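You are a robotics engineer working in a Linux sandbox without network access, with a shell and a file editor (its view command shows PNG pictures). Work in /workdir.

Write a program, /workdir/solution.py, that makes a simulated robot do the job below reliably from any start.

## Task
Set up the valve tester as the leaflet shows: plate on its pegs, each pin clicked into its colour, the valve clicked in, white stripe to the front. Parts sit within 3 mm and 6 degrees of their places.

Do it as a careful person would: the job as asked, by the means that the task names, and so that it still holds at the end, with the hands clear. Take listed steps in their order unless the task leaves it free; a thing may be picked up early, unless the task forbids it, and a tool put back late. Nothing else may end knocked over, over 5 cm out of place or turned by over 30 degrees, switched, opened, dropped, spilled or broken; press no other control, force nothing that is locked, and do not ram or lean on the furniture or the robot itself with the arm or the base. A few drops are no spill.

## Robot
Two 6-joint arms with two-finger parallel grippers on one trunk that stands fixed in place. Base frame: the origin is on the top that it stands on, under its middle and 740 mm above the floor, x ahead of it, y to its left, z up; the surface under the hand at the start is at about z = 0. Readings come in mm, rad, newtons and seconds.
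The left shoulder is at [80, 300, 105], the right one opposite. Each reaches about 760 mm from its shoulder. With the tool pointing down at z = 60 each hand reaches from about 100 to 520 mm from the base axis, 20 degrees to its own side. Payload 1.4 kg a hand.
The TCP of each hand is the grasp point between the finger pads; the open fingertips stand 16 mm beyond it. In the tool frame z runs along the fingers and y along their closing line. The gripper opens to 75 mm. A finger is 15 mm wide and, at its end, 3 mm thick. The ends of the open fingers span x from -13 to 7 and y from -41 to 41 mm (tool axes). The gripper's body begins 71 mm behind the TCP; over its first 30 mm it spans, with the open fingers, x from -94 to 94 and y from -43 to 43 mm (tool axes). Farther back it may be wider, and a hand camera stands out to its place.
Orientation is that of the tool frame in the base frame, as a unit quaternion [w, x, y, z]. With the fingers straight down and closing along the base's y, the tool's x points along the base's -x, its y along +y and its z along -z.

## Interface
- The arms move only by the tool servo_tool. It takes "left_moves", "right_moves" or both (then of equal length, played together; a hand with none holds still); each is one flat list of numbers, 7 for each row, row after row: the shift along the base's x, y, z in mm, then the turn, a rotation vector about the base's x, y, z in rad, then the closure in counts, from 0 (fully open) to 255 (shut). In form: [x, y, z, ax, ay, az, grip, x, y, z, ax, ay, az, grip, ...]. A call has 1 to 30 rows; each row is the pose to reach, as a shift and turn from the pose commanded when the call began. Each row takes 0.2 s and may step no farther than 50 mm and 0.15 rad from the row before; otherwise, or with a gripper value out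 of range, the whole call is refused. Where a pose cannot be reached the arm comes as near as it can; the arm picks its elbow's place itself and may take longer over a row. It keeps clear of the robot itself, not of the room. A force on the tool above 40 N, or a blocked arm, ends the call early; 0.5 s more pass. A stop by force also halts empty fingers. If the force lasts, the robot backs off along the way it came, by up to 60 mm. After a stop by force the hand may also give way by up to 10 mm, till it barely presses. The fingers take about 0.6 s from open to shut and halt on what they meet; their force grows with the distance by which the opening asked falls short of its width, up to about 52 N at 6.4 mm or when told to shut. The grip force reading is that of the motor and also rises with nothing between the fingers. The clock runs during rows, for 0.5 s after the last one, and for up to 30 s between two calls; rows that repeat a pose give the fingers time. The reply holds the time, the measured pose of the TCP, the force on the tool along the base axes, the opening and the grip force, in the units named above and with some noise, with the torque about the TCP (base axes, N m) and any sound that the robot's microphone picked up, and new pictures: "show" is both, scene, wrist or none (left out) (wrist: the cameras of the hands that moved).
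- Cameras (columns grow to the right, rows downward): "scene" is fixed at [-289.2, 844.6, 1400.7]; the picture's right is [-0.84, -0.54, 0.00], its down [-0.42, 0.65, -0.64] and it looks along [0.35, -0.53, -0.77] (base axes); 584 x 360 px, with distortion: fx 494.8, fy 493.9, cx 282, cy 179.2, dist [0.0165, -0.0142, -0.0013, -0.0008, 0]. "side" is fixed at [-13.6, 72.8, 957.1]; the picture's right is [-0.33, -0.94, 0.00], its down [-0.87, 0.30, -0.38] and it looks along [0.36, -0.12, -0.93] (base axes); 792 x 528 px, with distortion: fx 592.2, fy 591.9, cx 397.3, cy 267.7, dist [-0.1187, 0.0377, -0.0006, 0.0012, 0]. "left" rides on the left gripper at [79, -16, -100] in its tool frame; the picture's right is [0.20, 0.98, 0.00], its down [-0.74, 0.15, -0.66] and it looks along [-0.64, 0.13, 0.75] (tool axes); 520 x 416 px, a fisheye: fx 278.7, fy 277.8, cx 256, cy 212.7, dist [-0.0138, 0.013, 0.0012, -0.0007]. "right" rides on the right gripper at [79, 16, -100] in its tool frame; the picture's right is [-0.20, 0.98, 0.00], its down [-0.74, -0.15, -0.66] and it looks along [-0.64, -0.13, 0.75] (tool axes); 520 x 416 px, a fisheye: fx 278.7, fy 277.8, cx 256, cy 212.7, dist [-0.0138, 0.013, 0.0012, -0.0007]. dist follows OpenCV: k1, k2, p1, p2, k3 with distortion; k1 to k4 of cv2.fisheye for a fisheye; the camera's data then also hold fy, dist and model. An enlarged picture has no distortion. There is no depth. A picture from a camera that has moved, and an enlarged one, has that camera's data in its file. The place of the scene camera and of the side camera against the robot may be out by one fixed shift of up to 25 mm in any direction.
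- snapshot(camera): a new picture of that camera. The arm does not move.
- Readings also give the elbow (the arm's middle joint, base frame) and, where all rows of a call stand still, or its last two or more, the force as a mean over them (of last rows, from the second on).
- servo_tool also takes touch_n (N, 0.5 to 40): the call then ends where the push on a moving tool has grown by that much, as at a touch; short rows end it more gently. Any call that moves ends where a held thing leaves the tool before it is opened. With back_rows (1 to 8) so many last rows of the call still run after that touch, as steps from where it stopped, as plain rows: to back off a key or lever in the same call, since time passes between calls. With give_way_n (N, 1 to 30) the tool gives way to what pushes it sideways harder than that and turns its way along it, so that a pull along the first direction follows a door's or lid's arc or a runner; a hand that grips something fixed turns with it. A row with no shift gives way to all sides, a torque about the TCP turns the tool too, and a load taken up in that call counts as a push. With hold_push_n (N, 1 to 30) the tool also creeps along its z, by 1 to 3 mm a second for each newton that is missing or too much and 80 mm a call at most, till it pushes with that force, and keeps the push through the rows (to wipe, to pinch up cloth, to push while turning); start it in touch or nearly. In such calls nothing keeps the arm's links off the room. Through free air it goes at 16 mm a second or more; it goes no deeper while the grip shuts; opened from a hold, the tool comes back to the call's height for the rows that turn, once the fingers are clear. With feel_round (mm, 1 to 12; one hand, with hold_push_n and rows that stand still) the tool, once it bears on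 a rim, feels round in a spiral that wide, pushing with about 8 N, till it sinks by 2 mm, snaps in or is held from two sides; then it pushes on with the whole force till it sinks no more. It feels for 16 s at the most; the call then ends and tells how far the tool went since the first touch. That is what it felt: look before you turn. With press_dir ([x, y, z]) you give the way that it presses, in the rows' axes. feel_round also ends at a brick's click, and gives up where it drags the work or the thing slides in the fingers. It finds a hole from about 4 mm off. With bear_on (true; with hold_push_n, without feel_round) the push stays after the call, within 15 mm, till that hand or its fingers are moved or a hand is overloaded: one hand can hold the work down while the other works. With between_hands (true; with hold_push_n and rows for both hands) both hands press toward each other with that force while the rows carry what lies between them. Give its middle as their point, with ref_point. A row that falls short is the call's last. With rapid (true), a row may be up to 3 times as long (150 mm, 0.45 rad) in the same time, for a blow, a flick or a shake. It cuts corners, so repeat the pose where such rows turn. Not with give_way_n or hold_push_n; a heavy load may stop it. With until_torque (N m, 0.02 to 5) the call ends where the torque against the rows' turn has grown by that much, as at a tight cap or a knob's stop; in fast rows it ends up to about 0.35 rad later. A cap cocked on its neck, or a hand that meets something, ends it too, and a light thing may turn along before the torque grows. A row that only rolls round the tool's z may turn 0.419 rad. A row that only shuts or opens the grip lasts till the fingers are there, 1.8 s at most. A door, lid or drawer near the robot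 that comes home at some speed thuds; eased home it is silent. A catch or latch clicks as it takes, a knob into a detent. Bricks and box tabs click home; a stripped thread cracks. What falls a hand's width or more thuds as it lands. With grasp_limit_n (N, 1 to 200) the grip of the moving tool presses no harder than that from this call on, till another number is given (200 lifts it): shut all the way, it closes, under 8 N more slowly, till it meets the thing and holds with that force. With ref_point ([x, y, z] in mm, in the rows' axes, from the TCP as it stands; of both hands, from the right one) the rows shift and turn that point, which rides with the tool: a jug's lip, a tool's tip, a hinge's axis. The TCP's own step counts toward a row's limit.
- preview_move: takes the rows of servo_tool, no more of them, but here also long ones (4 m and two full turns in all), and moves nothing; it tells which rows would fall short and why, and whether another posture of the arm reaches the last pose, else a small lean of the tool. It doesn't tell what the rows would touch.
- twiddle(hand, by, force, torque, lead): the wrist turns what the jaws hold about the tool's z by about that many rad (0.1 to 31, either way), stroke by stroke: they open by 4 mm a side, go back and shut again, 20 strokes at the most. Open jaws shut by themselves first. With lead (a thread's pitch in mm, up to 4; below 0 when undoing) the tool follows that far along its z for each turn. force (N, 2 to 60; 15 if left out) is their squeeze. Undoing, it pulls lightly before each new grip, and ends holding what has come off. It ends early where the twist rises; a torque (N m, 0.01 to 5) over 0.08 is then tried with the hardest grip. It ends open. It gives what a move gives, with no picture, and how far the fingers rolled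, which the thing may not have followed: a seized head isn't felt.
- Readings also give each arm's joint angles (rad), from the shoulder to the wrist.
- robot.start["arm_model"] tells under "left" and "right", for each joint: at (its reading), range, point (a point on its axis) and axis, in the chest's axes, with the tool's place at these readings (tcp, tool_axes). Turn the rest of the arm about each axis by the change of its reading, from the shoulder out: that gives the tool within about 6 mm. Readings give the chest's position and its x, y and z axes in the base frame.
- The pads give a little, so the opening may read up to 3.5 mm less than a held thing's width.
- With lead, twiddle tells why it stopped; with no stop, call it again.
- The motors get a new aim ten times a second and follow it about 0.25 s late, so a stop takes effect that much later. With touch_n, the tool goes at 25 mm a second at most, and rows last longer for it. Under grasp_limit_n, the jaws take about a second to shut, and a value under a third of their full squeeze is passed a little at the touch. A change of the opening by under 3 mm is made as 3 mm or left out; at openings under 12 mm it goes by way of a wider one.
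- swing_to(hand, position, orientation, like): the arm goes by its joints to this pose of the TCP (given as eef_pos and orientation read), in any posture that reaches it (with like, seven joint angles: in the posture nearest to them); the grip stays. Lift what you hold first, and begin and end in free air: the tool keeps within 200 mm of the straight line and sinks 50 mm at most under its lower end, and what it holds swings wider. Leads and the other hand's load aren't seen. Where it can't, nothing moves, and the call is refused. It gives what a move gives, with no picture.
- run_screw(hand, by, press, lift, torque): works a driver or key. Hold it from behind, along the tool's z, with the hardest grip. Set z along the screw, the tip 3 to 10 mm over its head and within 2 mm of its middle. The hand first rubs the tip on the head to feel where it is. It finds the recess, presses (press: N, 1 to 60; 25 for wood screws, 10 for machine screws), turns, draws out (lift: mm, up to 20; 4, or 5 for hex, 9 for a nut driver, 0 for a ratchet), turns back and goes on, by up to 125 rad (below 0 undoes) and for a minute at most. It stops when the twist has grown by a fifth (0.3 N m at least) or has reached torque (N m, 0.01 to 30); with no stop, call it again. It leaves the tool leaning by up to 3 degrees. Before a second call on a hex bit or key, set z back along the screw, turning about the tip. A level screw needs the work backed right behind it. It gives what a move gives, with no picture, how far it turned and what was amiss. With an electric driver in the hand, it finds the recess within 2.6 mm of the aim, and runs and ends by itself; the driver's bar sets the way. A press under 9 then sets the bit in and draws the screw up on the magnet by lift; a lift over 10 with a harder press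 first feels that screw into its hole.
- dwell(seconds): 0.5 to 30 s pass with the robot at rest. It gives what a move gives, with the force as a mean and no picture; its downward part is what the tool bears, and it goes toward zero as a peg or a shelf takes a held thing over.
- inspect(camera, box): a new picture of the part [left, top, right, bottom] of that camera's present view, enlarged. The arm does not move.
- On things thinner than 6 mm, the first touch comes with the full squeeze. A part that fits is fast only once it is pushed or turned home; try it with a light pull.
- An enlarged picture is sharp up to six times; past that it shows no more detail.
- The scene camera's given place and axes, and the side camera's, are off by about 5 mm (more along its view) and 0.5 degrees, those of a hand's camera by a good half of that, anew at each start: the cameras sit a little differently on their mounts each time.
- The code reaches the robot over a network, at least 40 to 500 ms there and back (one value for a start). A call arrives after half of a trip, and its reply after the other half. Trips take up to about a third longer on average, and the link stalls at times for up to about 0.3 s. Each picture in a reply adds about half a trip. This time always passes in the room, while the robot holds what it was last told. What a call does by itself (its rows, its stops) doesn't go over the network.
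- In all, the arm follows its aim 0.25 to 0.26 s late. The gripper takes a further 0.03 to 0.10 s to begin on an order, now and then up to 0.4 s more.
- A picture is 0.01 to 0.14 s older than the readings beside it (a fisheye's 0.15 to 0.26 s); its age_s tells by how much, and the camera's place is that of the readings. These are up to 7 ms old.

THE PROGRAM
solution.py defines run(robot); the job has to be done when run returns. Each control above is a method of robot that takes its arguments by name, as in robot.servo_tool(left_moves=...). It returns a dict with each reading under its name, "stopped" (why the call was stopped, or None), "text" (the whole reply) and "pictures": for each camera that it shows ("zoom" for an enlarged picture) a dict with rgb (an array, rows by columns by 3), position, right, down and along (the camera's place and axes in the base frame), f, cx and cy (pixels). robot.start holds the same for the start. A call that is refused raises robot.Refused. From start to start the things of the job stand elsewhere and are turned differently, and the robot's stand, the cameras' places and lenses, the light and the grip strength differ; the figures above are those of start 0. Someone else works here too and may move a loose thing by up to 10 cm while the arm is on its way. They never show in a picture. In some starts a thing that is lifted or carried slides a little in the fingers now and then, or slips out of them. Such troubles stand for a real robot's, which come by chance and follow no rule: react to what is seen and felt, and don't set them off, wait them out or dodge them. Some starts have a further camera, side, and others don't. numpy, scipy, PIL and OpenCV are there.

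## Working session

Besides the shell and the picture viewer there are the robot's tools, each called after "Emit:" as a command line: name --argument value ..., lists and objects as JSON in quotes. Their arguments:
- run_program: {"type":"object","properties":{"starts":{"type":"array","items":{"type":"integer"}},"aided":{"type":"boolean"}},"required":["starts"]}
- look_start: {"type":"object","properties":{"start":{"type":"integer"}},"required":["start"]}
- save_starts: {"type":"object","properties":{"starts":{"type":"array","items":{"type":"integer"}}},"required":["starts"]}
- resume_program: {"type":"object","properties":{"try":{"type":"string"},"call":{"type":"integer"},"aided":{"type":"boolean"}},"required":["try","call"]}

Start 0 reads:
time: 0.0
left_eef_pos: [398.5, 294.2, 121.6]
left_orientation: [-0.003, 0.001, 1.0, -0.006]
left_ft_force: [-0.5, -0.3, 0.1]
left_torque: [-0.04, -0.03, -0.01]
left_gripper_width: 75.0
left_gripper_force: 0.0
left_joint angles: [0.01, 0.44, 0.0, 1.302, 1.405, 1.559, 0.009]
left_elbow: [192.1, 299.0, 344.1]
right_eef_pos: [397.5, -295.1, 126.5]
right_orientation: [-0.003, 0.002, 1.0, 0.006]
right_ft_force: [0.1, 1.6, -0.5]
right_torque: [0.02, 0.02, 0.0]
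right_gripper_width: 75.0
right_gripper_force: 0.0
right_joint angles: [0.007, 0.438, 0.0, 1.283, 1.428, 1.559, 0.009]
right_elbow: [192.1, -299.1, 343.9]
chest position: [0.1, -0.0, 105.1]
chest axes: [[1.0, 0.0, 0.0], [0.0, 1.0, 0.0], [0.0, 0.0, 1.0]]
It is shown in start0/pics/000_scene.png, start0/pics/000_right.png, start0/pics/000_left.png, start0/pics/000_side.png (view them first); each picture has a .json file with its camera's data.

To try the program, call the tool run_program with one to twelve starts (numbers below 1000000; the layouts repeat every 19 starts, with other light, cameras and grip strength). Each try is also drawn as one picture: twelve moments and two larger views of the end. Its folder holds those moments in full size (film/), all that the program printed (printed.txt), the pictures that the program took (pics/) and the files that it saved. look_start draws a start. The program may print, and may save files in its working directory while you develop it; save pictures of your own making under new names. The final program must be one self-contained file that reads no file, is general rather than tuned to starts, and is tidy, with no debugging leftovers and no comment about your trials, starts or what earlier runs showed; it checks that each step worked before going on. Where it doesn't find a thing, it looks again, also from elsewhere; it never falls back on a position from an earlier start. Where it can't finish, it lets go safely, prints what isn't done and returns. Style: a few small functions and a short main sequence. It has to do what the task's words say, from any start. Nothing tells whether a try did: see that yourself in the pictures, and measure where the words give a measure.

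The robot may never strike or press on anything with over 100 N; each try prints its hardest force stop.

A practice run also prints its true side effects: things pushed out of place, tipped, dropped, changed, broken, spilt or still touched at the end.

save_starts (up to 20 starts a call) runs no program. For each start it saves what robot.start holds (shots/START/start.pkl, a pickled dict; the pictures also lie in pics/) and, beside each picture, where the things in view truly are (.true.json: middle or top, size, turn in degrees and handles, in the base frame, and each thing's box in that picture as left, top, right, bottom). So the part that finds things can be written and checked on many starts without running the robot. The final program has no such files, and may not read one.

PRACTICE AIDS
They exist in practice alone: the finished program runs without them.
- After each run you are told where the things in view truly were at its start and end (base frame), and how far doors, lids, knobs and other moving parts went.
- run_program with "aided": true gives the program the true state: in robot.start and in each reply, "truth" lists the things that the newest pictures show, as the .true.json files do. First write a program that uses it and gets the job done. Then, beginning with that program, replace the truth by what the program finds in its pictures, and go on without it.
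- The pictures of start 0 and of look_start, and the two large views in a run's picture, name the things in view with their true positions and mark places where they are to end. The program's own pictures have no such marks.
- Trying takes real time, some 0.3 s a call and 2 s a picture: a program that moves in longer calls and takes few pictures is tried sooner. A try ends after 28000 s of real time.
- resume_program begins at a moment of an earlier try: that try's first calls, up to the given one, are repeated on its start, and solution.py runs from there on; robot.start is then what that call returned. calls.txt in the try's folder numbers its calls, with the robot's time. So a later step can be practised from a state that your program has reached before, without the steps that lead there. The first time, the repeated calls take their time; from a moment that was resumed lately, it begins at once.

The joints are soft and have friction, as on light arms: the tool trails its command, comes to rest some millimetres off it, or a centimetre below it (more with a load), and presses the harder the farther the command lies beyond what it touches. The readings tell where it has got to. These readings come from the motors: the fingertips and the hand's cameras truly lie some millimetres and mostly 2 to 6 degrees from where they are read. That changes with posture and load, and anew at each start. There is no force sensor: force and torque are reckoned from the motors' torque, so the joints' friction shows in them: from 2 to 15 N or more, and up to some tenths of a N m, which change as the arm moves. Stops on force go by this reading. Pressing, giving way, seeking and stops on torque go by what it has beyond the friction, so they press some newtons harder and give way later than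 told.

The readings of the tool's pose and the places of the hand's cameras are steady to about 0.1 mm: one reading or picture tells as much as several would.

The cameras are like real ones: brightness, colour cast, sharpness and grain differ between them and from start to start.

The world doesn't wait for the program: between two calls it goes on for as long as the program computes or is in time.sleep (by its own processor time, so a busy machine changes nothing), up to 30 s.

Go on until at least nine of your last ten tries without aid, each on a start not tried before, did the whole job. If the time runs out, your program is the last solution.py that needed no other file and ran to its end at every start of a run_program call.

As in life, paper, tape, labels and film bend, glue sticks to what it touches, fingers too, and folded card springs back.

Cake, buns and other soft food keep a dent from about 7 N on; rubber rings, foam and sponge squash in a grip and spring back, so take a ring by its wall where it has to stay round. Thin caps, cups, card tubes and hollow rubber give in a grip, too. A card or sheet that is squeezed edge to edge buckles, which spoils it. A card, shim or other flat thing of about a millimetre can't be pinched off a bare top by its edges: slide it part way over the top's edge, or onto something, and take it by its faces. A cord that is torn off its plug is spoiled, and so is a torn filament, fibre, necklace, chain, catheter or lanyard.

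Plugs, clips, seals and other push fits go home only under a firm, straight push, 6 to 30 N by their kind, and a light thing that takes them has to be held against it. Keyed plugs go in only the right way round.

```bash
cd /workdir; ls -laR . | head -50; cat start0/pics/*.json; nproc; free -g; python3 -c "import cv2, scipy, numpy; print(cv2.__version__, scipy.__version__, numpy.__version__)"
```

```text
.:
total 16
drwxr-xr-x  4 agent agent 4096 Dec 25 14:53 .
drwxr-xr-x 22 root  root  4096 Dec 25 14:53 ..
drwxr-xr-x  2 agent agent 4096 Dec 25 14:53 pics
drwxr-xr-x  3 agent agent 4096 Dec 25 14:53 start0

./pics:
total 8
drwxr-xr-x 2 agent agent 4096 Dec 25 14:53 .
drwxr-xr-x 4 agent agent 4096 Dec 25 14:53 ..

./start0:
total 12
drwxr-xr-x 3 agent agent 4096 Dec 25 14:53 .
drwxr-xr-x 4 agent agent 4096 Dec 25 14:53 ..
drwxr-xr-x 2 agent agent 4096 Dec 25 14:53 pics

./start0/pics:
total 1564
drwxr-xr-x 2 agent agent   4096 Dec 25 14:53 .
drwxr-xr-x 3 agent agent   4096 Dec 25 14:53 ..
-rw-r--r-- 1 agent agent    271 Jan  1  1970 000_left.json
-rw-r--r-- 1 agent agent 269019 Jan  1  1970 000_left.png
-rw-r--r-- 1 agent agent    271 Jan  1  1970 000_right.json
-rw-r--r-- 1 agent agent 294981 Jan  1  1970 000_right.png
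-rw-r--r-- 1 agent agent    276 Jan  1  1970 000_scene.json
-rw-r--r-- 1 agent agent 339214 Jan  1  1970 000_scene.png
-rw-r--r-- 1 agent agent    274 Jan  1  1970 000_side.json
-rw-r--r-- 1 agent agent 664288 Jan  1  1970 000_side.png
{"position": [320.0, 279.0, 222.1], "right": [-0.2023, 0.9792, -0.0111], "down": [0.743, 0.1609, 0.6496], "along": [0.6379, 0.1232, -0.7601], "f": 278.7, "cx": 256.0, "cy": 212.7, "fy": 277.8, "dist": [-0.0138, 0.013, 0.0012, -0.0007], "model": "fisheye", "age_s": 0.234}{"position": [320.4, -280.4, 227.4], "right": [0.2052, 0.9787, 0.0096], "down": [0.744, -0.1623, 0.6481], "along": [0.6359, -0.1258, -0.7615], "f": 278.7, "cx": 256.0, "cy": 212.7, "fy": 277.8, "dist": [-0.0138, 0.013, 0.0012, -0.0007], "model": "fisheye", "age_s": 0.18}{"position": [-289.2, 844.6, 1400.7], "right": [-0.8392, -0.5439, 0.0], "down": [-0.42, 0.6481, -0.6352], "along": [0.3455, -0.5331, -0.7723], "f": 494.8, "cx": 282.0, "cy": 179.2, "fy": 493.9, "dist": [0.0165, -0.0142, -0.0013, -0.0008, 0], "model": "radial", "age_s": 0.032}{"position": [-13.6, 72.8, 957.1], "right": [-0.3274, -0.9449, 0.0], "down": [-0.8746, 0.3031, -0.3784], "along": [0.3575, -0.1239, -0.9257], "f": 592.2, "cx": 397.3, "cy": 267.7, "fy": 591.9, "dist": [-0.1187, 0.0377, -0.0006, 0.0012, 0], "model": "radial", "age_s": 0.095}2
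               total        used        free      shared  buff/cache   available
Mem:               3           0           3           0           0           3
Swap:              0           0           0
4.12.0 1.16.1 2.3.5
```

View /workdir/start0/pics/000_scene.png

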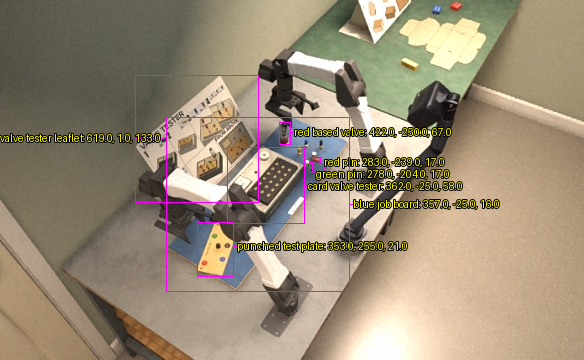

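View /workdir/start0/pics/000_side.png

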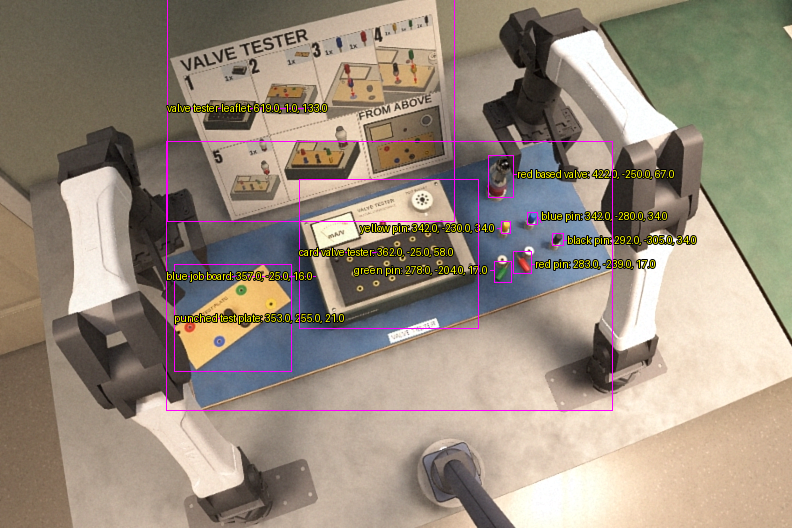

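View /workdir/start0/pics/000_left.png

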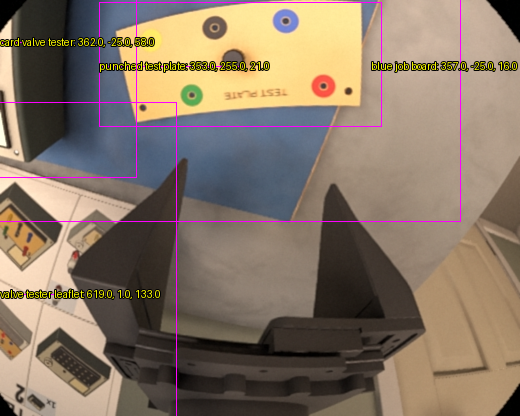

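View /workdir/start0/pics/000_right.png

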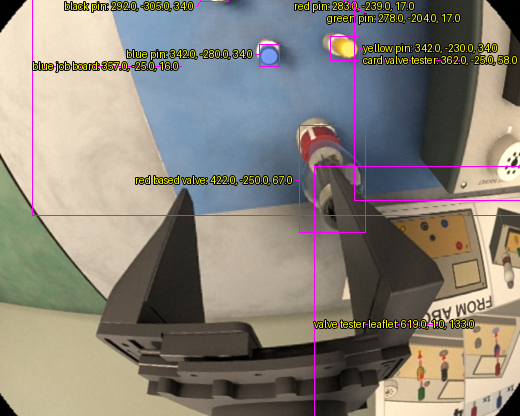

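Emit:
save_starts --starts '[0,1,2,3,4,5,6,7,8,9,10,11,12,13,14,15,16,17,18]'

```text
shots/0: start.pkl, pics/000_scene.true.json, pics/000_right.true.json, pics/000_left.true.json, pics/000_side.true.json
shots/1: start.pkl, pics/000_scene.true.json, pics/000_right.true.json, pics/000_left.true.json, pics/000_side.true.json
shots/2: start.pkl, pics/000_scene.true.json, pics/000_right.true.json, pics/000_left.true.json, pics/000_side.true.json
shots/3: start.pkl, pics/000_scene.true.json, pics/000_right.true.json, pics/000_left.true.json, pics/000_side.true.json
shots/4: start.pkl, pics/000_scene.true.json, pics/000_right.true.json, pics/000_left.true.json, pics/000_side.true.json
shots/5: start.pkl, pics/000_scene.true.json, pics/000_right.true.json, pics/000_left.true.json, pics/000_side.true.json
shots/6: start.pkl, pics/000_scene.true.json, pics/000_right.true.json, pics/000_left.true.json, pics/000_side.true.json
shots/7: start.pkl, pics/000_scene.true.json, pics/000_right.true.json, pics/000_left.true.json, pics/000_side.true.json
shots/8: start.pkl, pics/000_scene.true.json, pics/000_right.true.json, pics/000_left.true.json, pics/000_side.true.json
shots/9: start.pkl, pics/000_scene.true.json, pics/000_right.true.json, pics/000_left.true.json, pics/000_side.true.json
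shots/10: start.pkl, pics/000_scene.true.json, pics/000_right.true.json, pics/000_left.true.json, pics/000_side.true.json
shots/11: start.pkl, pics/000_scene.true.json, pics/000_right.true.json, pics/000_left.true.json, pics/000_side.true.json
shots/12: start.pkl, pics/000_scene.true.json, pics/000_right.true.json, pics/000_left.true.json, pics/000_side.true.json
shots/13: start.pkl, pics/000_scene.true.json, pics/000_right.true.json, pics/000_left.true.json, pics/000_side.true.json
shots/14: start.pkl, pics/000_scene.true.json, pics/000_right.true.json, pics/000_left.true.json, pics/000_side.true.json
shots/15: start.pkl, pics/000_scene.true.json, pics/000_right.true.json, pics/000_left.true.json, pics/000_side.true.json
shots/16: start.pkl, pics/000_scene.true.json, pics/000_right.true.json, pics/000_left.true.json, pics/000_side.true.json
shots/17: start.pkl, pics/000_scene.true.json, pics/000_right.true.json, pics/000_left.true.json, pics/000_side.true.json
shots/18: start.pkl, pics/000_scene.true.json, pics/000_right.true.json, pics/000_left.true.json, pics/000_side.true.json
```

```bash
cd /workdir; ls shots/0 shots/0/pics; cat shots/0/pics/000_side.true.json; echo; python3 -c "
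import pickle
d=pickle.load(open('shots/0/start.pkl','rb'))
for k,v in d.items():
    if k=='pictures':
        for c,p in v.items(): print(c,{a:(b if a!='rgb' else b.shape) for a,b in p.items()})
    else: print(k,repr(v))
"
```

```text
shots/0:
pics
start.pkl

shots/0/pics:
000_left.json
000_left.png
000_left.true.json
000_right.json
000_right.png
000_right.true.json
000_scene.json
000_scene.png
000_scene.true.json
000_side.json
000_side.png
000_side.true.json
{"time_s": 0.0, "things": [{"name": "punched test plate", "centre": [353.0, 255.0, 21.0], "size": [190.0, 84.0, 19.0], "yaw": -70.0, "tilt": 0, "foot_top_z": [11.0, 30.0], "box": [174, 264, 291, 371]}, {"name": "red pin", "centre": [283.0, -239.0, 17.0], "size": [12.0, 12.0, 43.0], "yaw": 102.0, "tilt": 90, "foot_top_z": [9.0, 25.0], "box": [513, 251, 531, 273]}, {"name": "blue pin", "centre": [342.0, -280.0, 34.0], "size": [12.0, 12.0, 43.0], "yaw": -90.0, "tilt": 0, "foot_top_z": [12.0, 55.0], "box": [527, 212, 537, 224]}, {"name": "black pin", "centre": [292.0, -305.0, 34.0], "size": [12.0, 12.0, 43.0], "yaw": -90.0, "tilt": 0, "foot_top_z": [12.0, 55.0], "box": [552, 233, 563, 245]}, {"name": "green pin", "centre": [278.0, -204.0, 17.0], "size": [12.0, 12.0, 43.0], "yaw": 35.0, "tilt": 90, "foot_top_z": [9.0, 25.0], "box": [494, 261, 511, 282]}, {"name": "yellow pin", "centre": [342.0, -230.0, 34.0], "size": [12.0, 12.0, 43.0], "yaw": -90.0, "tilt": 0, "foot_top_z": [12.0, 55.0], "box": [501, 221, 510, 233]}, {"name": "red based valve", "centre": [422.0, -250.0, 67.0], "size": [42.0, 41.0, 109.0], "yaw": -65.0, "tilt": 0, "foot_top_z": [12.0, 121.0], "box": [488, 155, 513, 197]}, {"name": "card valve tester", "centre": [362.0, -25.0, 58.0], "size": [250.0, 180.0, 94.0], "yaw": -90.0, "tilt": 0, "foot_top_z":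 [11.0, 105.0], "box": [299, 179, 478, 328]}, {"name": "blue job board", "centre": [357.0, -25.0, 16.0], "size": [740.0, 280.0, 31.0], "yaw": -90.0, "tilt": 0, "foot_top_z": [0.0, 31.0], "box": [166, 141, 612, 410]}, {"name": "valve tester leaflet", "centre": [619.0, 1.0, 133.0], "size": [420.0, 193.0, 265.0], "yaw": -92.0, "tilt": 0, "foot_top_z": [0.0, 265.0], "box": [167, -7, 454, 221]}]}
stopped None
text 'time: 0.0\nleft_eef_pos: [398.5, 294.2, 121.6]\nleft_orientation: [-0.003, 0.001, 1.0, -0.006]\nleft_ft_force: [-0.5, -0.3, 0.1]\nleft_torque: [-0.04, -0.03, -0.01]\nleft_gripper_width: 75.0\nleft_gripper_force: 0.0\nleft_joint angles: [0.01, 0.44, 0.0, 1.302, 1.405, 1.559, 0.009]\nleft_elbow: [192.1, 299.0, 344.1]\nright_eef_pos: [397.5, -295.1, 126.5]\nright_orientation: [-0.003, 0.002, 1.0, 0.006]\nright_ft_force: [0.1, 1.6, -0.5]\nright_torque: [0.02, 0.02, 0.0]\nright_gripper_width: 75.0\nright_gripper_force: 0.0\nright_joint angles: [0.007, 0.438, 0.0, 1.283, 1.428, 1.559, 0.009]\nright_elbow: [192.1, -299.1, 343.9]\nchest position: [0.1, -0.0, 105.1]\nchest axes: [[1.0, 0.0, 0.0], [0.0, 1.0, 0.0], [0.0, 0.0, 1.0]]'
time 0.0
left_eef_pos [398.5, 294.2, 121.6]
left_orientation [-0.003, 0.001, 1.0, -0.006]
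left_ft_force [-0.5, -0.3, 0.1]
left_torque [-0.04, -0.03, -0.01]
left_gripper_width 75.0
left_gripper_force 0.0
left_joint angles [0.01, 0.44, 0.0, 1.302, 1.405, 1.559, 0.009]
left_elbow [192.1, 299.0, 344.1]
right_eef_pos [397.5, -295.1, 126.5]
right_orientation [-0.003, 0.002, 1.0, 0.006]
right_ft_force [0.1, 1.6, -0.5]
right_torque [0.02, 0.02, 0.0]
right_gripper_width 75.0
right_gripper_force 0.0
right_joint angles [0.007, 0.438, 0.0, 1.283, 1.428, 1.559, 0.009]
right_elbow [192.1, -299.1, 343.9]
chest position [0.1, -0.0, 105.1]
chest axes [[1.0, 0.0, 0.0], [0.0, 1.0, 0.0], [0.0, 0.0, 1.0]]
scene {'position': array([-289.2,  844.6, 1400.7]), 'right': array([-0.8392, -0.5439,  0.    ]), 'down': array([-0.42  ,  0.6481, -0.6352]), 'along': array([ 0.3455, -0.5331, -0.7723]), 'f': 494.8, 'cx': 282.0, 'cy': 179.2, 'fy': 493.9, 'dist': array([ 0.0165, -0.0142, -0.0013, -0.0008,  0.    ]), 'model': 'radial', 'age_s': 0.032, 'rgb': (360, 584, 3)}
right {'position': array([ 320.4, -280.4,  227.4]), 'right': array([0.2052, 0.9787, 0.0096]), 'down': array([ 0.744 , -0.1623,  0.6481]), 'along': array([ 0.6359, -0.1258, -0.7615]), 'f': 278.7, 'cx': 256.0, 'cy': 212.7, 'fy': 277.8, 'dist': array([-0.0138,  0.013 ,  0.0012, -0.0007]), 'model': 'fisheye', 'age_s': 0.18, 'rgb': (416, 520, 3)}
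left {'position': array([320. , 279. , 222.1]), 'right': array([-0.2023,  0.9792, -0.0111]), 'down': array([0.743 , 0.1609, 0.6496]), 'along': array([ 0.6379,  0.1232, -0.7601]), 'f': 278.7, 'cx': 256.0, 'cy': 212.7, 'fy': 277.8, 'dist': array([-0.0138,  0.013 ,  0.0012, -0.0007]), 'model': 'fisheye', 'age_s': 0.234, 'rgb': (416, 520, 3)}
side {'position': array([-13.6,  72.8, 957.1]), 'right': array([-0.3274, -0.9449,  0.    ]), 'down': array([-0.8746,  0.3031, -0.3784]), 'along': array([ 0.3575, -0.1239, -0.9257]), 'f': 592.2, 'cx': 397.3, 'cy': 267.7, 'fy': 591.9, 'dist': array([-0.1187,  0.0377, -0.0006,  0.0012,  0.    ]), 'model': 'radial', 'age_s': 0.095, 'rgb': (528, 792, 3)}
arm_model {'left': {'at': [0.01012, 0.43912, 0.0, 1.30202, 1.40569, 1.55858, 0.0089], 'range': [[-2.58309, 3.01942], [-1.53589, 2.05949], [0.0, 0.0], [0.03491, 3.05433], [-1.53589, 1.53589], [0.03491, 3.10669], [-2.05949, 2.05949]], 'point': [[60.0, 300.0, -40.9], [80.0, 299.8, 0.0], [80.0, 299.8, 0.0], [192.2, 298.6, 239.0], [443.8, 296.1, 256.6], [482.9, 295.8, 182.4], [443.3, 295.7, 147.3]], 'axis': [[0.0, 0.0, -1.0], [0.01, 1.0, 0.0], [0.0, 0.0, 0.0], [0.01, 1.0, 0.0], [0.01, 1.0, 0.0], [0.9999, -0.01, -0.0052], [0.0053, 0.0121, 0.9999]], 'slides': [False, False, False, False, False, False, False], 'tcp': [398.6, 294.2, 16.6], 'tool_axes': [[-1.0, 0.0011, 0.0053], [0.001, 0.9999, -0.0121], [-0.0053, -0.0121, -0.9999]]}, 'right': {'at': [0.00663, 0.43878, 0.0, 1.28299, 1.42716, 1.5584, 0.00925], 'range': [[-2.58309, 3.01942], [-1.53589, 2.05949], [0.0, 0.0], [0.03491, 3.05433], [-1.53589, 1.53589], [0.03491, 3.10669], [-2.05949, 2.05949]], 'point': [[60.0, -300.0, -40.9], [80.0, -299.8, 0.0], [80.0, -299.8, 0.0], [192.2, -299.1, 239.0], [443.4, -297.5, 261.5], [482.3, -297.2, 187.2], [442.6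, -297.1, 152.2]], 'axis': [[0.0, 0.0, 1.0], [-0.0066, 1.0, 0.0], [0.0, 0.0, 0.0], [-0.0066, 1.0, 0.0], [-0.0066, 1.0, 0.0], [-1.0, -0.0066, 0.0075], [-0.0075, 0.0123, -0.9999]], 'slides': [False, False, False, False, False, False, False], 'tcp': [397.6, -295.3, 21.5], 'tool_axes': [[-1.0, 0.0027, 0.0076], [0.0028, 0.9999, 0.0123], [-0.0075, 0.0123, -0.9999]]}}
```

```bash
cd /workdir; mkdir -p tmp; cat > tmp/sum.py <<'E'
import pickle, json, glob, numpy as np, cv2
for s in range(19):
    d=pickle.load(open(f'shots/{s}/start.pkl','rb'))
    print('---',s, list(d['pictures']), d['left_eef_pos'], d['right_eef_pos'], d['chest position'])
    seen={}
    for f in sorted(glob.glob(f'shots/{s}/pics/*.true.json')):
        for t in json.load(open(f))['things']:
            seen[t['name']]=t
    for n,t in seen.items(): print('   ',n,t['centre'],t['size'],t['yaw'],t['tilt'],t['foot_top_z'], {k:v for k,v in t.items() if k not in('name','centre','size','yaw','tilt','foot_top_z','box')})
    for c in ('scene','side'):
        if c in d['pictures']:
            p=d['pictures'][c]; print('   cam',c,p['position'],p['along'],p['f'],p['rgb'].shape)
    p=d['pictures']['left']; print('   cam left',p['f'],p['rgb'].shape,p['model'])
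E
python3 tmp/sum.py
```

```text
--- 0 ['scene', 'right', 'left', 'side'] [398.5, 294.2, 121.6] [397.5, -295.1, 126.5] [0.1, -0.0, 105.1]
    punched test plate [353.0, 255.0, 21.0] [190.0, 84.0, 19.0] -70.0 0 [11.0, 30.0] {}
    red pin [283.0, -239.0, 17.0] [12.0, 12.0, 43.0] 102.0 90 [9.0, 25.0] {}
    blue pin [342.0, -280.0, 34.0] [12.0, 12.0, 43.0] -90.0 0 [12.0, 55.0] {}
    black pin [292.0, -305.0, 34.0] [12.0, 12.0, 43.0] -90.0 0 [12.0, 55.0] {}
    green pin [278.0, -204.0, 17.0] [12.0, 12.0, 43.0] 35.0 90 [9.0, 25.0] {}
    yellow pin [342.0, -230.0, 34.0] [12.0, 12.0, 43.0] -90.0 0 [12.0, 55.0] {}
    red based valve [422.0, -250.0, 67.0] [42.0, 41.0, 109.0] -65.0 0 [12.0, 121.0] {}
    card valve tester [362.0, -25.0, 58.0] [250.0, 180.0, 94.0] -90.0 0 [11.0, 105.0] {}
    blue job board [357.0, -25.0, 16.0] [740.0, 280.0, 31.0] -90.0 0 [0.0, 31.0] {}
    valve tester leaflet [619.0, 1.0, 133.0] [420.0, 193.0, 265.0] -92.0 0 [0.0, 265.0] {}
   cam scene [-289.2  844.6 1400.7] [ 0.3455 -0.5331 -0.7723] 494.8 (360, 584, 3)
   cam side [-13.6  72.8 957.1] [ 0.3575 -0.1239 -0.9257] 592.2 (528, 792, 3)
   cam left 278.7 (416, 520, 3) fisheye
--- 1 ['scene', 'right', 'left', 'side'] [399.2, 294.6, 111.2] [398.8, -294.6, 122.6] [-0.0, -0.1, 105.0]
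    punched test plate [346.0, 301.0, 21.0] [190.0, 84.0, 19.0] 148.0 0 [11.0, 30.0] {}
    red pin [292.0, -205.0, 34.0] [12.0, 12.0, 43.0] -90.0 0 [12.0, 55.0] {}
    blue pin [325.0, -223.0, 17.0] [12.0, 12.0, 43.0] 4.0 90 [11.0, 23.0] {}
    black pin [292.0, -255.0, 34.0] [12.0, 12.0, 43.0] -90.0 0 [12.0, 55.0] {}
    green pin [283.0, -134.0, 17.0] [12.0, 12.0, 43.0] -2.0 90 [11.0, 23.0] {}
    yellow pin [321.0, -179.0, 17.0] [12.0, 12.0, 43.0] -95.0 90 [11.0, 23.0] {}
    red based valve [422.0, -200.0, 67.0] [42.0, 41.0, 109.0] -65.0 0 [12.0, 121.0] {}
    card valve tester [362.0, 25.0, 58.0] [250.0, 180.0, 94.0] -90.0 0 [11.0, 105.0] {}
    blue job board [357.0, 25.0, 16.0] [740.0, 280.0, 31.0] -90.0 0 [0.0, 31.0] {}
    valve tester leaflet [627.0, 41.0, 133.0] [420.0, 193.0, 265.0] -90.0 0 [0.0, 265.0] {}
   cam scene [-50.6 480.3 807.2] [ 0.366  -0.5189 -0.7725] 372.1 (360, 584, 3)
   cam side [392.5 -80.  999.7] [-0.16    0.1097 -0.981 ] 529.8 (528, 792, 3)
   cam left 278.7 (416, 520, 3) fisheye
--- 2 ['scene', 'right', 'left', 'side'] [397.8, 294.8, 116.0] [395.0, -294.9, 121.9] [0.0, -0.1, 105.2]
    punched test plate [357.0, 187.0, 21.0] [190.0, 84.0, 19.0] -86.0 0 [11.0, 30.0] {}
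    red pin [292.0, -305.0, 34.0] [12.0, 12.0, 43.0] -90.0 0 [12.0, 55.0] {}
    blue pin [353.0, -341.0, 17.0] [12.0, 12.0, 43.0] 115.0 90 [11.0, 24.0] {}
    black pin [277.0, -334.0, 17.0] [12.0, 12.0, 43.0] -56.0 90 [10.0, 24.0] {}
    green pin [282.0, -277.0, 17.0] [12.0, 12.0, 43.0] 27.0 90 [10.0, 24.0] {}
    yellow pin [342.0, -280.0, 34.0] [12.0, 12.0, 43.0] -90.0 0 [12.0, 55.0] {}
    red based valve [423.0, -295.0, 68.0] [42.0, 41.0, 109.0] -63.0 7 [10.0, 126.0] {}
    card valve tester [362.0, -75.0, 58.0] [250.0, 180.0, 94.0] -90.0 0 [11.0, 105.0] {}
    blue job board [357.0, -75.0, 16.0] [740.0, 280.0, 31.0] -90.0 0 [0.0, 31.0] {}
    valve tester leaflet [622.0, -90.0, 133.0] [420.0, 193.0, 265.0] -91.0 0 [0.0, 265.0] {}
   cam scene [-406.9 1095.8 1039.1] [ 0.4223 -0.7137 -0.5588] 494.8 (360, 584, 3)
   cam side [ 85.4 104.  982.4] [ 0.2057 -0.1918 -0.9596] 551.3 (528, 792, 3)
   cam left 278.7 (416, 520, 3) fisheye
--- 3 ['scene', 'right', 'left', 'side'] [397.8, 293.9, 115.6] [397.9, -294.9, 120.3] [-0.1, -0.0, 105.1]
    punched test plate [357.0, 287.0, 21.0] [190.0, 84.0, 19.0] -86.0 0 [11.0, 30.0] {}
    red pin [292.0, -205.0, 34.0] [12.0, 12.0, 43.0] -90.0 0 [12.0, 55.0] {}
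    blue pin [342.0, -230.0, 34.0] [12.0, 12.0, 43.0] -90.0 0 [12.0, 55.0] {}
    black pin [295.0, -275.0, 17.0] [12.0, 12.0, 43.0] 40.0 90 [11.0, 23.0] {}
    green pin [292.0, -155.0, 34.0] [12.0, 12.0, 43.0] -90.0 0 [12.0, 55.0] {}
    yellow pin [342.0, -180.0, 34.0] [12.0, 12.0, 43.0] -90.0 0 [12.0, 55.0] {}
    red based valve [422.0, -200.0, 67.0] [42.0, 41.0, 109.0] -65.0 0 [12.0, 121.0] {}
    card valve tester [362.0, 25.0, 58.0] [250.0, 180.0, 94.0] -90.0 0 [11.0, 105.0] {}
    blue job board [357.0, 25.0, 16.0] [740.0, 280.0, 31.0] -90.0 0 [0.0, 31.0] {}
    valve tester leaflet [618.0, -2.0, 133.0] [420.0, 193.0, 265.0] -91.0 0 [0.0, 265.0] {}
   cam scene [-103.   583.   672.7] [ 0.4241 -0.6551 -0.6252] 410.8 (360, 584, 3)
   cam side [ 131.    56.4 1002.2] [ 0.187  -0.0504 -0.9811] 612.9 (528, 792, 3)
   cam left 278.7 (416, 520, 3) fisheye
--- 4 ['scene', 'right', 'left', 'side'] [398.7, 295.0, 109.8] [398.0, -294.8, 120.4] [0.1, -0.0, 105.0]
    punched test plate [349.0, 298.0, 21.0] [190.0, 84.0, 19.0] 18.0 0 [11.0, 30.0] {}
    red pin [292.0, -205.0, 34.0] [12.0, 12.0, 43.0] -90.0 0 [12.0, 55.0] {}
    blue pin [342.0, -230.0, 34.0] [12.0, 12.0, 43.0] -90.0 0 [12.0, 55.0] {}
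    black pin [292.0, -255.0, 34.0] [12.0, 12.0, 43.0] -90.0 0 [12.0, 55.0] {}
    green pin [274.0, -175.0, 17.0] [12.0, 12.0, 43.0] 38.0 90 [11.0, 23.0] {}
    yellow pin [342.0, -180.0, 34.0] [12.0, 12.0, 43.0] -90.0 0 [12.0, 55.0] {}
    red based valve [422.0, -200.0, 67.0] [42.0, 41.0, 109.0] -65.0 0 [12.0, 121.0] {}
    card valve tester [362.0, 25.0, 58.0] [250.0, 180.0, 94.0] -90.0 0 [11.0, 105.0] {}
    blue job board [357.0, 25.0, 16.0] [740.0, 280.0, 31.0] -90.0 0 [0.0, 31.0] {}
    valve tester leaflet [612.0, 24.0, 133.0] [420.0, 193.0, 265.0] -90.0 0 [0.0, 265.0] {}
   cam scene [ 72.7 462.8 857.2] [ 0.2173 -0.5041 -0.8358] 358.2 (360, 584, 3)
   cam side [ 279.6 -121.7  991.7] [-0.0353  0.1582 -0.9868] 496.2 (528, 792, 3)
   cam left 278.7 (416, 520, 3) fisheye
--- 5 ['scene', 'right', 'left', 'side'] [393.0, 294.9, 126.5] [394.6, -295.6, 128.2] [0.0, -0.2, 105.1]
    punched test plate [305.0, 271.0, 21.0] [190.0, 84.0, 19.0] -162.0 0 [11.0, 30.0] {}
    red pin [242.0, -205.0, 34.0] [12.0, 12.0, 43.0] -90.0 0 [12.0, 55.0] {}
    blue pin [292.0, -230.0, 34.0] [12.0, 12.0, 43.0] -90.0 0 [12.0, 55.0] {}
    black pin [242.0, -255.0, 34.0] [12.0, 12.0, 43.0] -90.0 0 [12.0, 55.0] {}
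    green pin [242.0, -155.0, 34.0] [12.0, 12.0, 43.0] -90.0 0 [12.0, 55.0] {}
    yellow pin [292.0, -180.0, 34.0] [12.0, 12.0, 43.0] -90.0 0 [12.0, 55.0] {}
    red based valve [372.0, -200.0, 67.0] [42.0, 41.0, 109.0] -65.0 0 [12.0, 121.0] {}
    card valve tester [312.0, 25.0, 58.0] [250.0, 180.0, 94.0] -90.0 0 [11.0, 105.0] {}
    blue job board [307.0, 25.0, 16.0] [740.0, 280.0, 31.0] -90.0 0 [0.0, 31.0] {}
    valve tester leaflet [564.0, 32.0, 133.0] [420.0, 193.0, 265.0] -88.0 0 [0.0, 265.0] {}
   cam scene [-1032.8  1295.   1182.6] [ 0.6144 -0.6181 -0.4904] 494.8 (360, 584, 3)
   cam side [ 38.3 -18.7 975.6] [ 0.2152  0.0404 -0.9757] 587.8 (528, 792, 3)
   cam left 278.7 (416, 520, 3) fisheye
--- 6 ['scene', 'right', 'left', 'side'] [398.1, 295.7, 119.8] [394.9, -295.1, 125.5] [-0.1, 0.1, 105.0]
    punched test plate [357.0, 287.0, 21.0] [190.0, 84.0, 19.0] -86.0 0 [11.0, 30.0] {}
    red pin [292.0, -205.0, 34.0] [12.0, 12.0, 43.0] -90.0 0 [12.0, 55.0] {}
    blue pin [339.0, -251.0, 17.0] [12.0, 12.0, 43.0] 6.0 90 [11.0, 23.0] {}
    black pin [292.0, -255.0, 34.0] [12.0, 12.0, 43.0] -90.0 0 [12.0, 55.0] {}
    green pin [292.0, -155.0, 34.0] [12.0, 12.0, 43.0] -90.0 0 [12.0, 55.0] {}
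    yellow pin [342.0, -180.0, 34.0] [12.0, 12.0, 43.0] -90.0 0 [12.0, 55.0] {}
    red based valve [422.0, -200.0, 67.0] [42.0, 41.0, 109.0] -65.0 0 [12.0, 121.0] {}
    card valve tester [362.0, 25.0, 58.0] [250.0, 180.0, 94.0] -90.0 0 [11.0, 105.0] {}
    blue job board [357.0, 25.0, 16.0] [740.0, 280.0, 31.0] -90.0 0 [0.0, 31.0] {}
    valve tester leaflet [623.0, 28.0, 133.0] [420.0, 193.0, 265.0] -91.0 0 [0.0, 265.0] {}
   cam scene [-220.2  538.   602. ] [ 0.5875 -0.609  -0.5328] 462.1 (360, 584, 3)
   cam side [ -21.    38.1 1325.9] [ 0.265  -0.0235 -0.964 ] 640.8 (528, 792, 3)
   cam left 278.7 (416, 520, 3) fisheye
--- 7 ['scene', 'right', 'left', 'side'] [397.9, 294.4, 110.1] [398.0, -294.9, 120.7] [0.1, -0.1, 105.0]
    punched test plate [307.0, 287.0, 21.0] [190.0, 84.0, 19.0] -86.0 0 [11.0, 30.0] {}
    red pin [242.0, -205.0, 34.0] [12.0, 12.0, 43.0] -90.0 0 [12.0, 55.0] {}
    blue pin [292.0, -230.0, 34.0] [12.0, 12.0, 43.0] -90.0 0 [12.0, 55.0] {}
    black pin [242.0, -255.0, 34.0] [12.0, 12.0, 43.0] -90.0 0 [12.0, 55.0] {}
    green pin [242.0, -155.0, 34.0] [12.0, 12.0, 43.0] -90.0 0 [12.0, 55.0] {}
    yellow pin [278.0, -187.0, 17.0] [12.0, 12.0, 43.0] -35.0 90 [11.0, 23.0] {}
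    red based valve [372.0, -200.0, 67.0] [42.0, 41.0, 109.0] -65.0 0 [12.0, 121.0] {}
    card valve tester [312.0, 25.0, 58.0] [250.0, 180.0, 94.0] -90.0 0 [11.0, 105.0] {}
    valve tester leaflet [575.0, 49.0, 133.0] [420.0, 193.0, 265.0] -89.0 0 [0.0, 265.0] {}
    blue job board [307.0, 25.0, 16.0] [740.0, 280.0, 31.0] -90.0 0 [0.0, 31.0] {}
   cam scene [ -79.1  635.8 1155.3] [ 0.2532 -0.5006 -0.8278] 494.8 (360, 584, 3)
   cam side [ -4.8 -11.5 979.4] [ 0.2683  0.0463 -0.9622] 600.4 (528, 792, 3)
   cam left 278.7 (416, 520, 3) fisheye
--- 8 ['scene', 'right', 'left', 'side'] [393.0, 295.4, 123.1] [396.9, -295.1, 127.0] [0.0, 0.1, 105.1]
    punched test plate [357.0, 237.0, 21.0] [190.0, 84.0, 19.0] -86.0 0 [11.0, 30.0] {}
    red pin [292.0, -255.0, 34.0] [12.0, 12.0, 43.0] -90.0 0 [12.0, 55.0] {}
    blue pin [342.0, -280.0, 34.0] [12.0, 12.0, 43.0] -90.0 0 [12.0, 55.0] {}
    black pin [292.0, -305.0, 34.0] [12.0, 12.0, 43.0] -90.0 0 [12.0, 55.0] {}
    green pin [292.0, -205.0, 34.0] [12.0, 12.0, 43.0] -90.0 0 [12.0, 55.0] {}
    yellow pin [342.0, -230.0, 34.0] [12.0, 12.0, 43.0] -90.0 0 [12.0, 55.0] {}
    red based valve [422.0, -250.0, 67.0] [42.0, 41.0, 109.0] -65.0 0 [12.0, 121.0] {}
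    card valve tester [362.0, -25.0, 58.0] [250.0, 180.0, 94.0] -90.0 0 [11.0, 105.0] {}
    blue job board [357.0, -25.0, 16.0] [740.0, 280.0, 31.0] -90.0 0 [0.0, 31.0] {}
    valve tester leaflet [610.0, -25.0, 133.0] [420.0, 193.0, 265.0] -90.0 0 [0.0, 265.0] {}
   cam scene [366.6 901.1 924.2] [-0.054  -0.7408 -0.6696] 494.8 (360, 584, 3)
   cam side [-40.2  75.3 936.4] [ 0.3966 -0.1452 -0.9064] 600.5 (528, 792, 3)
   cam left 278.7 (416, 520, 3) fisheye
--- 9 ['scene', 'right', 'left', 'side'] [398.4, 294.4, 115.4] [398.7, -294.9, 120.7] [-0.0, 0.1, 105.0]
    punched test plate [307.0, 187.0, 21.0] [190.0, 84.0, 19.0] -86.0 0 [11.0, 30.0] {}
    red pin [242.0, -305.0, 34.0] [12.0, 12.0, 43.0] -90.0 0 [12.0, 55.0] {}
    blue pin [292.0, -330.0, 34.0] [12.0, 12.0, 43.0] -90.0 0 [12.0, 55.0] {}
    black pin [242.0, -355.0, 34.0] [12.0, 12.0, 43.0] -90.0 0 [12.0, 55.0] {}
    green pin [257.0, -241.0, 17.0] [12.0, 12.0, 43.0] 69.0 90 [11.0, 23.0] {}
    yellow pin [292.0, -280.0, 34.0] [12.0, 12.0, 43.0] -90.0 0 [12.0, 55.0] {}
    red based valve [372.0, -300.0, 67.0] [42.0, 41.0, 109.0] -65.0 0 [12.0, 121.0] {}
    card valve tester [312.0, -75.0, 58.0] [250.0, 180.0, 94.0] -90.0 0 [11.0, 105.0] {}
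    blue job board [307.0, -75.0, 16.0] [740.0, 280.0, 31.0] -90.0 0 [0.0, 31.0] {}
    valve tester leaflet [560.0, -75.0, 133.0] [420.0, 193.0, 265.0] -90.0 0 [0.0, 265.0] {}
   cam scene [-252.5 -845.1 1436. ] [ 0.3101  0.4951 -0.8116] 494.8 (360, 584, 3)
   cam side [ 96.5  74.2 989.5] [ 0.1409 -0.1436 -0.9796] 546.0 (528, 792, 3)
   cam left 278.7 (416, 520, 3) fisheye
--- 10 ['scene', 'right', 'left', 'side'] [398.6, 294.9, 120.9] [398.7, -295.5, 126.0] [0.0, -0.1, 105.0]
    punched test plate [307.0, 237.0, 21.0] [190.0, 84.0, 19.0] -86.0 0 [11.0, 30.0] {}
    red pin [257.0, -243.0, 17.0] [12.0, 12.0, 43.0] 128.0 90 [11.0, 23.0] {}
    blue pin [276.0, -284.0, 17.0] [12.0, 12.0, 43.0] -32.0 90 [11.0, 23.0] {}
    black pin [242.0, -305.0, 34.0] [12.0, 12.0, 43.0] -90.0 0 [12.0, 55.0] {}
    green pin [242.0, -205.0, 34.0] [12.0, 12.0, 43.0] -90.0 0 [12.0, 55.0] {}
    yellow pin [292.0, -230.0, 34.0] [12.0, 12.0, 43.0] -90.0 0 [12.0, 55.0] {}
    red based valve [372.0, -250.0, 67.0] [42.0, 41.0, 109.0] -65.0 0 [12.0, 121.0] {}
    card valve tester [312.0, -25.0, 58.0] [250.0, 180.0, 94.0] -90.0 0 [11.0, 105.0] {}
    blue job board [307.0, -25.0, 16.0] [740.0, 280.0, 31.0] -90.0 0 [0.0, 31.0] {}
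    valve tester leaflet [563.0, -28.0, 133.0] [420.0, 193.0, 265.0] -91.0 0 [0.0, 265.0] {}
   cam scene [-165.1  589.7  585.4] [ 0.484  -0.6965 -0.5298] 436.8 (360, 584, 3)
   cam side [ 14.3 -81.4 968.4] [ 0.2367  0.0756 -0.9686] 563.3 (528, 792, 3)
   cam left 278.7 (416, 520, 3) fisheye
--- 11 ['scene', 'right', 'left', 'side'] [399.1, 294.6, 117.7] [397.0, -296.3, 121.2] [-0.0, -0.0, 105.0]
    punched test plate [357.0, 187.0, 21.0] [190.0, 84.0, 19.0] -86.0 0 [11.0, 30.0] {}
    red pin [292.0, -305.0, 34.0] [12.0, 12.0, 43.0] -90.0 0 [12.0, 55.0] {}
    blue pin [342.0, -330.0, 34.0] [12.0, 12.0, 43.0] -90.0 0 [12.0, 55.0] {}
    black pin [299.0, -336.0, 17.0] [12.0, 12.0, 43.0] 33.0 90 [10.0, 24.0] {}
    green pin [302.0, -266.0, 17.0] [12.0, 12.0, 43.0] -9.0 90 [10.0, 24.0] {}
    yellow pin [342.0, -280.0, 34.0] [12.0, 12.0, 43.0] -90.0 0 [12.0, 55.0] {}
    red based valve [423.0, -296.0, 68.0] [42.0, 41.0, 109.0] -62.0 6 [11.0, 125.0] {}
    card valve tester [362.0, -75.0, 58.0] [250.0, 180.0, 94.0] -90.0 0 [11.0, 105.0] {}
    blue job board [357.0, -75.0, 16.0] [740.0, 280.0, 31.0] -90.0 0 [0.0, 31.0] {}
    valve tester leaflet [614.0, -49.0, 133.0] [420.0, 193.0, 265.0] -90.0 0 [0.0, 265.0] {}
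   cam scene [-352.7  970.  1205.8] [ 0.3901 -0.6318 -0.6698] 494.8 (360, 584, 3)
   cam side [ 72.   25.7 978.1] [ 0.2407 -0.1086 -0.9645] 601.5 (528, 792, 3)
   cam left 278.7 (416, 520, 3) fisheye
--- 12 ['scene', 'right', 'left', 'side'] [391.6, 294.8, 119.7] [398.0, -295.0, 121.7] [0.1, 0.1, 105.1]
    punched test plate [307.0, 287.0, 21.0] [190.0, 84.0, 19.0] -86.0 0 [11.0, 30.0] {}
    red pin [242.0, -205.0, 34.0] [12.0, 12.0, 43.0] -90.0 0 [12.0, 55.0] {}
    blue pin [276.0, -245.0, 17.0] [12.0, 12.0, 43.0] 36.0 90 [11.0, 23.0] {}
    black pin [227.0, -264.0, 17.0] [12.0, 12.0, 43.0] -102.0 90 [11.0, 23.0] {}
    green pin [242.0, -155.0, 34.0] [12.0, 12.0, 43.0] -90.0 0 [12.0, 55.0] {}
    yellow pin [292.0, -180.0, 34.0] [12.0, 12.0, 43.0] -90.0 0 [12.0, 55.0] {}
    red based valve [372.0, -200.0, 67.0] [42.0, 41.0, 109.0] -65.0 0 [12.0, 121.0] {}
    card valve tester [312.0, 25.0, 58.0] [250.0, 180.0, 94.0] -90.0 0 [11.0, 105.0] {}
    valve tester leaflet [564.0, 50.0, 133.0] [420.0, 193.0, 265.0] -91.0 0 [0.0, 265.0] {}
    blue job board [307.0, 25.0, 16.0] [740.0, 280.0, 31.0] -90.0 0 [0.0, 31.0] {}
   cam scene [291.5 567.7 826.5] [-0.0775 -0.5742 -0.8151] 364.8 (360, 584, 3)
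   cam side [  60.8   59.2 1002.7] [ 0.2001 -0.0646 -0.9776] 603.2 (528, 792, 3)
   cam left 278.7 (416, 520, 3) fisheye
--- 13 ['scene', 'right', 'left', 'side'] [399.5, 294.7, 114.8] [397.8, -294.5, 120.4] [0.0, 0.1, 104.9]
    punched test plate [357.0, 287.0, 21.0] [190.0, 84.0, 19.0] -86.0 0 [11.0, 30.0] {}
    red pin [292.0, -205.0, 34.0] [12.0, 12.0, 43.0] -90.0 0 [12.0, 55.0] {}
    blue pin [342.0, -230.0, 34.0] [12.0, 12.0, 43.0] -90.0 0 [12.0, 55.0] {}
    black pin [282.0, -265.0, 17.0] [12.0, 12.0, 43.0] -97.0 90 [10.0, 24.0] {}
    green pin [292.0, -155.0, 34.0] [12.0, 12.0, 43.0] -90.0 0 [12.0, 55.0] {}
    yellow pin [342.0, -180.0, 34.0] [12.0, 12.0, 43.0] -90.0 0 [12.0, 55.0] {}
    red based valve [422.0, -200.0, 67.0] [42.0, 41.0, 109.0] -65.0 0 [12.0, 121.0] {}
    card valve tester [362.0, 25.0, 58.0] [250.0, 180.0, 94.0] -90.0 0 [11.0, 105.0] {}
    blue job board [357.0, 25.0, 16.0] [740.0, 280.0, 31.0] -90.0 0 [0.0, 31.0] {}
    valve tester leaflet [625.0, 53.0, 133.0] [420.0, 193.0, 265.0] -91.0 0 [0.0, 265.0] {}
   cam scene [267.5 598.7 795.8] [ 0.0169 -0.6205 -0.784 ] 357.0 (360, 584, 3)
   cam side [122.6   2.4 998. ] [ 0.1797  0.0351 -0.9831] 568.8 (528, 792, 3)
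   cam left 278.7 (416, 520, 3) fisheye
--- 14 ['scene', 'right', 'left', 'side'] [397.4, 294.8, 115.4] [398.7, -294.9, 120.3] [-0.1, -0.2, 105.1]
    punched test plate [294.0, 288.0, 21.0] [190.0, 84.0, 19.0] -168.0 0 [11.0, 30.0] {}
    red pin [242.0, -205.0, 34.0] [12.0, 12.0, 43.0] -90.0 0 [12.0, 55.0] {}
    blue pin [292.0, -230.0, 34.0] [12.0, 12.0, 43.0] -90.0 0 [12.0, 55.0] {}
    black pin [259.0, -258.0, 17.0] [12.0, 12.0, 43.0] 6.0 90 [11.0, 23.0] {}
    green pin [264.0, -140.0, 17.0] [12.0, 12.0, 43.0] 21.0 90 [11.0, 23.0] {}
    yellow pin [292.0, -180.0, 34.0] [12.0, 12.0, 43.0] -90.0 0 [12.0, 55.0] {}
    red based valve [372.0, -200.0, 67.0] [42.0, 41.0, 109.0] -65.0 0 [12.0, 121.0] {}
    card valve tester [312.0, 25.0, 58.0] [250.0, 180.0, 94.0] -90.0 0 [11.0, 105.0] {}
    blue job board [307.0, 25.0, 16.0] [740.0, 280.0, 31.0] -90.0 0 [0.0, 31.0] {}
    valve tester leaflet [563.0, 0.0, 133.0] [420.0, 193.0, 265.0] -89.0 0 [0.0, 265.0] {}
   cam scene [-533.6  750.6 1333.8] [ 0.4852 -0.4678 -0.7387] 494.8 (360, 584, 3)
   cam side [ 49.6 -77.  973.5] [ 0.1874  0.1107 -0.976 ] 552.3 (528, 792, 3)
   cam left 278.7 (416, 520, 3) fisheye
--- 15 ['scene', 'right', 'left', 'side'] [392.7, 293.5, 125.0] [398.6, -294.9, 128.8] [-0.2, 0.0, 105.0]
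    punched test plate [364.0, 248.0, 21.0] [190.0, 84.0, 19.0] 104.0 0 [11.0, 30.0] {}
    red pin [292.0, -255.0, 34.0] [12.0, 12.0, 43.0] -90.0 0 [12.0, 55.0] {}
    blue pin [342.0, -280.0, 34.0] [12.0, 12.0, 43.0] -90.0 0 [12.0, 55.0] {}
    black pin [292.0, -305.0, 34.0] [12.0, 12.0, 43.0] -90.0 0 [12.0, 55.0] {}
    green pin [292.0, -205.0, 34.0] [12.0, 12.0, 43.0] -90.0 0 [12.0, 55.0] {}
    yellow pin [341.0, -215.0, 17.0] [12.0, 12.0, 43.0] 145.0 90 [11.0, 23.0] {}
    red based valve [422.0, -250.0, 67.0] [42.0, 41.0, 109.0] -65.0 0 [12.0, 121.0] {}
    card valve tester [362.0, -25.0, 58.0] [250.0, 180.0, 94.0] -90.0 0 [11.0, 105.0] {}
    blue job board [357.0, -25.0, 16.0] [740.0, 280.0, 31.0] -90.0 0 [0.0, 31.0] {}
    valve tester leaflet [619.0, -9.0, 133.0] [420.0, 193.0, 265.0] -92.0 0 [0.0, 265.0] {}
   cam scene [-184.2  538.9  596.6] [ 0.5437 -0.646  -0.5358] 442.4 (360, 584, 3)
   cam side [-32.9  40.3 942.8] [ 0.401  -0.0915 -0.9115] 640.8 (528, 792, 3)
   cam left 278.7 (416, 520, 3) fisheye
--- 16 ['scene', 'right', 'left', 'side'] [398.3, 294.8, 125.6] [396.5, -293.8, 128.2] [-0.2, 0.0, 105.0]
    punched test plate [357.0, 237.0, 21.0] [190.0, 84.0, 19.0] -86.0 0 [11.0, 30.0] {}
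    red pin [292.0, -255.0, 34.0] [12.0, 12.0, 43.0] -90.0 0 [12.0, 55.0] {}
    blue pin [342.0, -280.0, 34.0] [12.0, 12.0, 43.0] -90.0 0 [12.0, 55.0] {}
    black pin [310.0, -288.0, 17.0] [12.0, 12.0, 43.0] 37.0 90 [10.0, 24.0] {}
    green pin [292.0, -205.0, 34.0] [12.0, 12.0, 43.0] -90.0 0 [12.0, 55.0] {}
    yellow pin [354.0, -240.0, 17.0] [12.0, 12.0, 43.0] 124.0 90 [10.0, 24.0] {}
    red based valve [422.0, -250.0, 67.0] [42.0, 41.0, 109.0] -65.0 0 [12.0, 121.0] {}
    card valve tester [362.0, -25.0, 58.0] [250.0, 180.0, 94.0] -90.0 0 [11.0, 105.0] {}
    blue job board [357.0, -25.0, 16.0] [740.0, 280.0, 31.0] -90.0 0 [0.0, 31.0] {}
    valve tester leaflet [625.0, -35.0, 133.0] [420.0, 193.0, 265.0] -90.0 0 [0.0, 265.0] {}
   cam scene [115.  521.9 797.5] [ 0.1917 -0.606  -0.772 ] 364.2 (360, 584, 3)
   cam side [ 21.  -44.  958.7] [ 0.3055  0.0308 -0.9517] 617.9 (528, 792, 3)
   cam left 278.7 (416, 520, 3) fisheye
--- 17 ['scene', 'right', 'left', 'side'] [397.7, 295.1, 116.0] [399.3, -295.9, 120.6] [0.1, 0.0, 105.0]
    punched test plate [357.0, 337.0, 21.0] [190.0, 84.0, 19.0] -86.0 0 [11.0, 30.0] {}
    red pin [292.0, -155.0, 34.0] [12.0, 12.0, 43.0] -90.0 0 [12.0, 55.0] {}
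    blue pin [324.0, -168.0, 17.0] [12.0, 12.0, 43.0] 20.0 90 [11.0, 23.0] {}
    black pin [292.0, -205.0, 34.0] [12.0, 12.0, 43.0] -90.0 0 [12.0, 55.0] {}
    green pin [276.0, -120.0, 17.0] [12.0, 12.0, 43.0] 10.0 90 [11.0, 23.0] {}
    yellow pin [342.0, -130.0, 34.0] [12.0, 12.0, 43.0] -90.0 0 [12.0, 55.0] {}
    red based valve [422.0, -150.0, 67.0] [42.0, 41.0, 109.0] -65.0 0 [12.0, 121.0] {}
    card valve tester [362.0, 75.0, 58.0] [250.0, 180.0, 94.0] -90.0 0 [11.0, 105.0] {}
    blue job board [357.0, 75.0, 16.0] [740.0, 280.0, 31.0] -90.0 0 [0.0, 31.0] {}
    valve tester leaflet [623.0, 90.0, 133.0] [420.0, 193.0, 265.0] -91.0 0 [0.0, 265.0] {}
   cam scene [-153.3 -380.   759.7] [ 0.5027  0.5214 -0.6895] 494.8 (360, 584, 3)
   cam side [ -92.5 -120.6 1314.4] [ 0.3015  0.1423 -0.9428] 640.8 (528, 792, 3)
   cam left 278.7 (416, 520, 3) fisheye
--- 18 ['scene', 'right', 'left', 'side'] [397.8, 294.3, 127.6] [399.3, -299.0, 126.7] [0.2, -0.1, 105.0]
    punched test plate [307.0, 237.0, 21.0] [190.0, 84.0, 19.0] -86.0 0 [11.0, 30.0] {}
    red pin [242.0, -255.0, 34.0] [12.0, 12.0, 43.0] -90.0 0 [12.0, 55.0] {}
    blue pin [292.0, -280.0, 34.0] [12.0, 12.0, 43.0] -90.0 0 [12.0, 55.0] {}
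    black pin [242.0, -305.0, 34.0] [12.0, 12.0, 43.0] -90.0 0 [12.0, 55.0] {}
    green pin [242.0, -205.0, 34.0] [12.0, 12.0, 43.0] -90.0 0 [12.0, 55.0] {}
    yellow pin [282.0, -216.0, 17.0] [12.0, 12.0, 43.0] 168.0 90 [11.0, 23.0] {}
    red based valve [372.0, -250.0, 67.0] [42.0, 41.0, 109.0] -65.0 0 [12.0, 121.0] {}
    card valve tester [312.0, -25.0, 58.0] [250.0, 180.0, 94.0] -90.0 0 [11.0, 105.0] {}
    blue job board [307.0, -25.0, 16.0] [740.0, 280.0, 31.0] -90.0 0 [0.0, 31.0] {}
    valve tester leaflet [564.0, -22.0, 133.0] [420.0, 193.0, 265.0] -91.0 0 [0.0, 265.0] {}
   cam scene [-376.8  813.8 1379.5] [ 0.3882 -0.5221 -0.7594] 494.8 (360, 584, 3)
   cam side [-124.   123.4 1290.3] [ 0.3116 -0.1276 -0.9416] 640.8 (528, 792, 3)
   cam left 278.7 (416, 520, 3) fisheye
```

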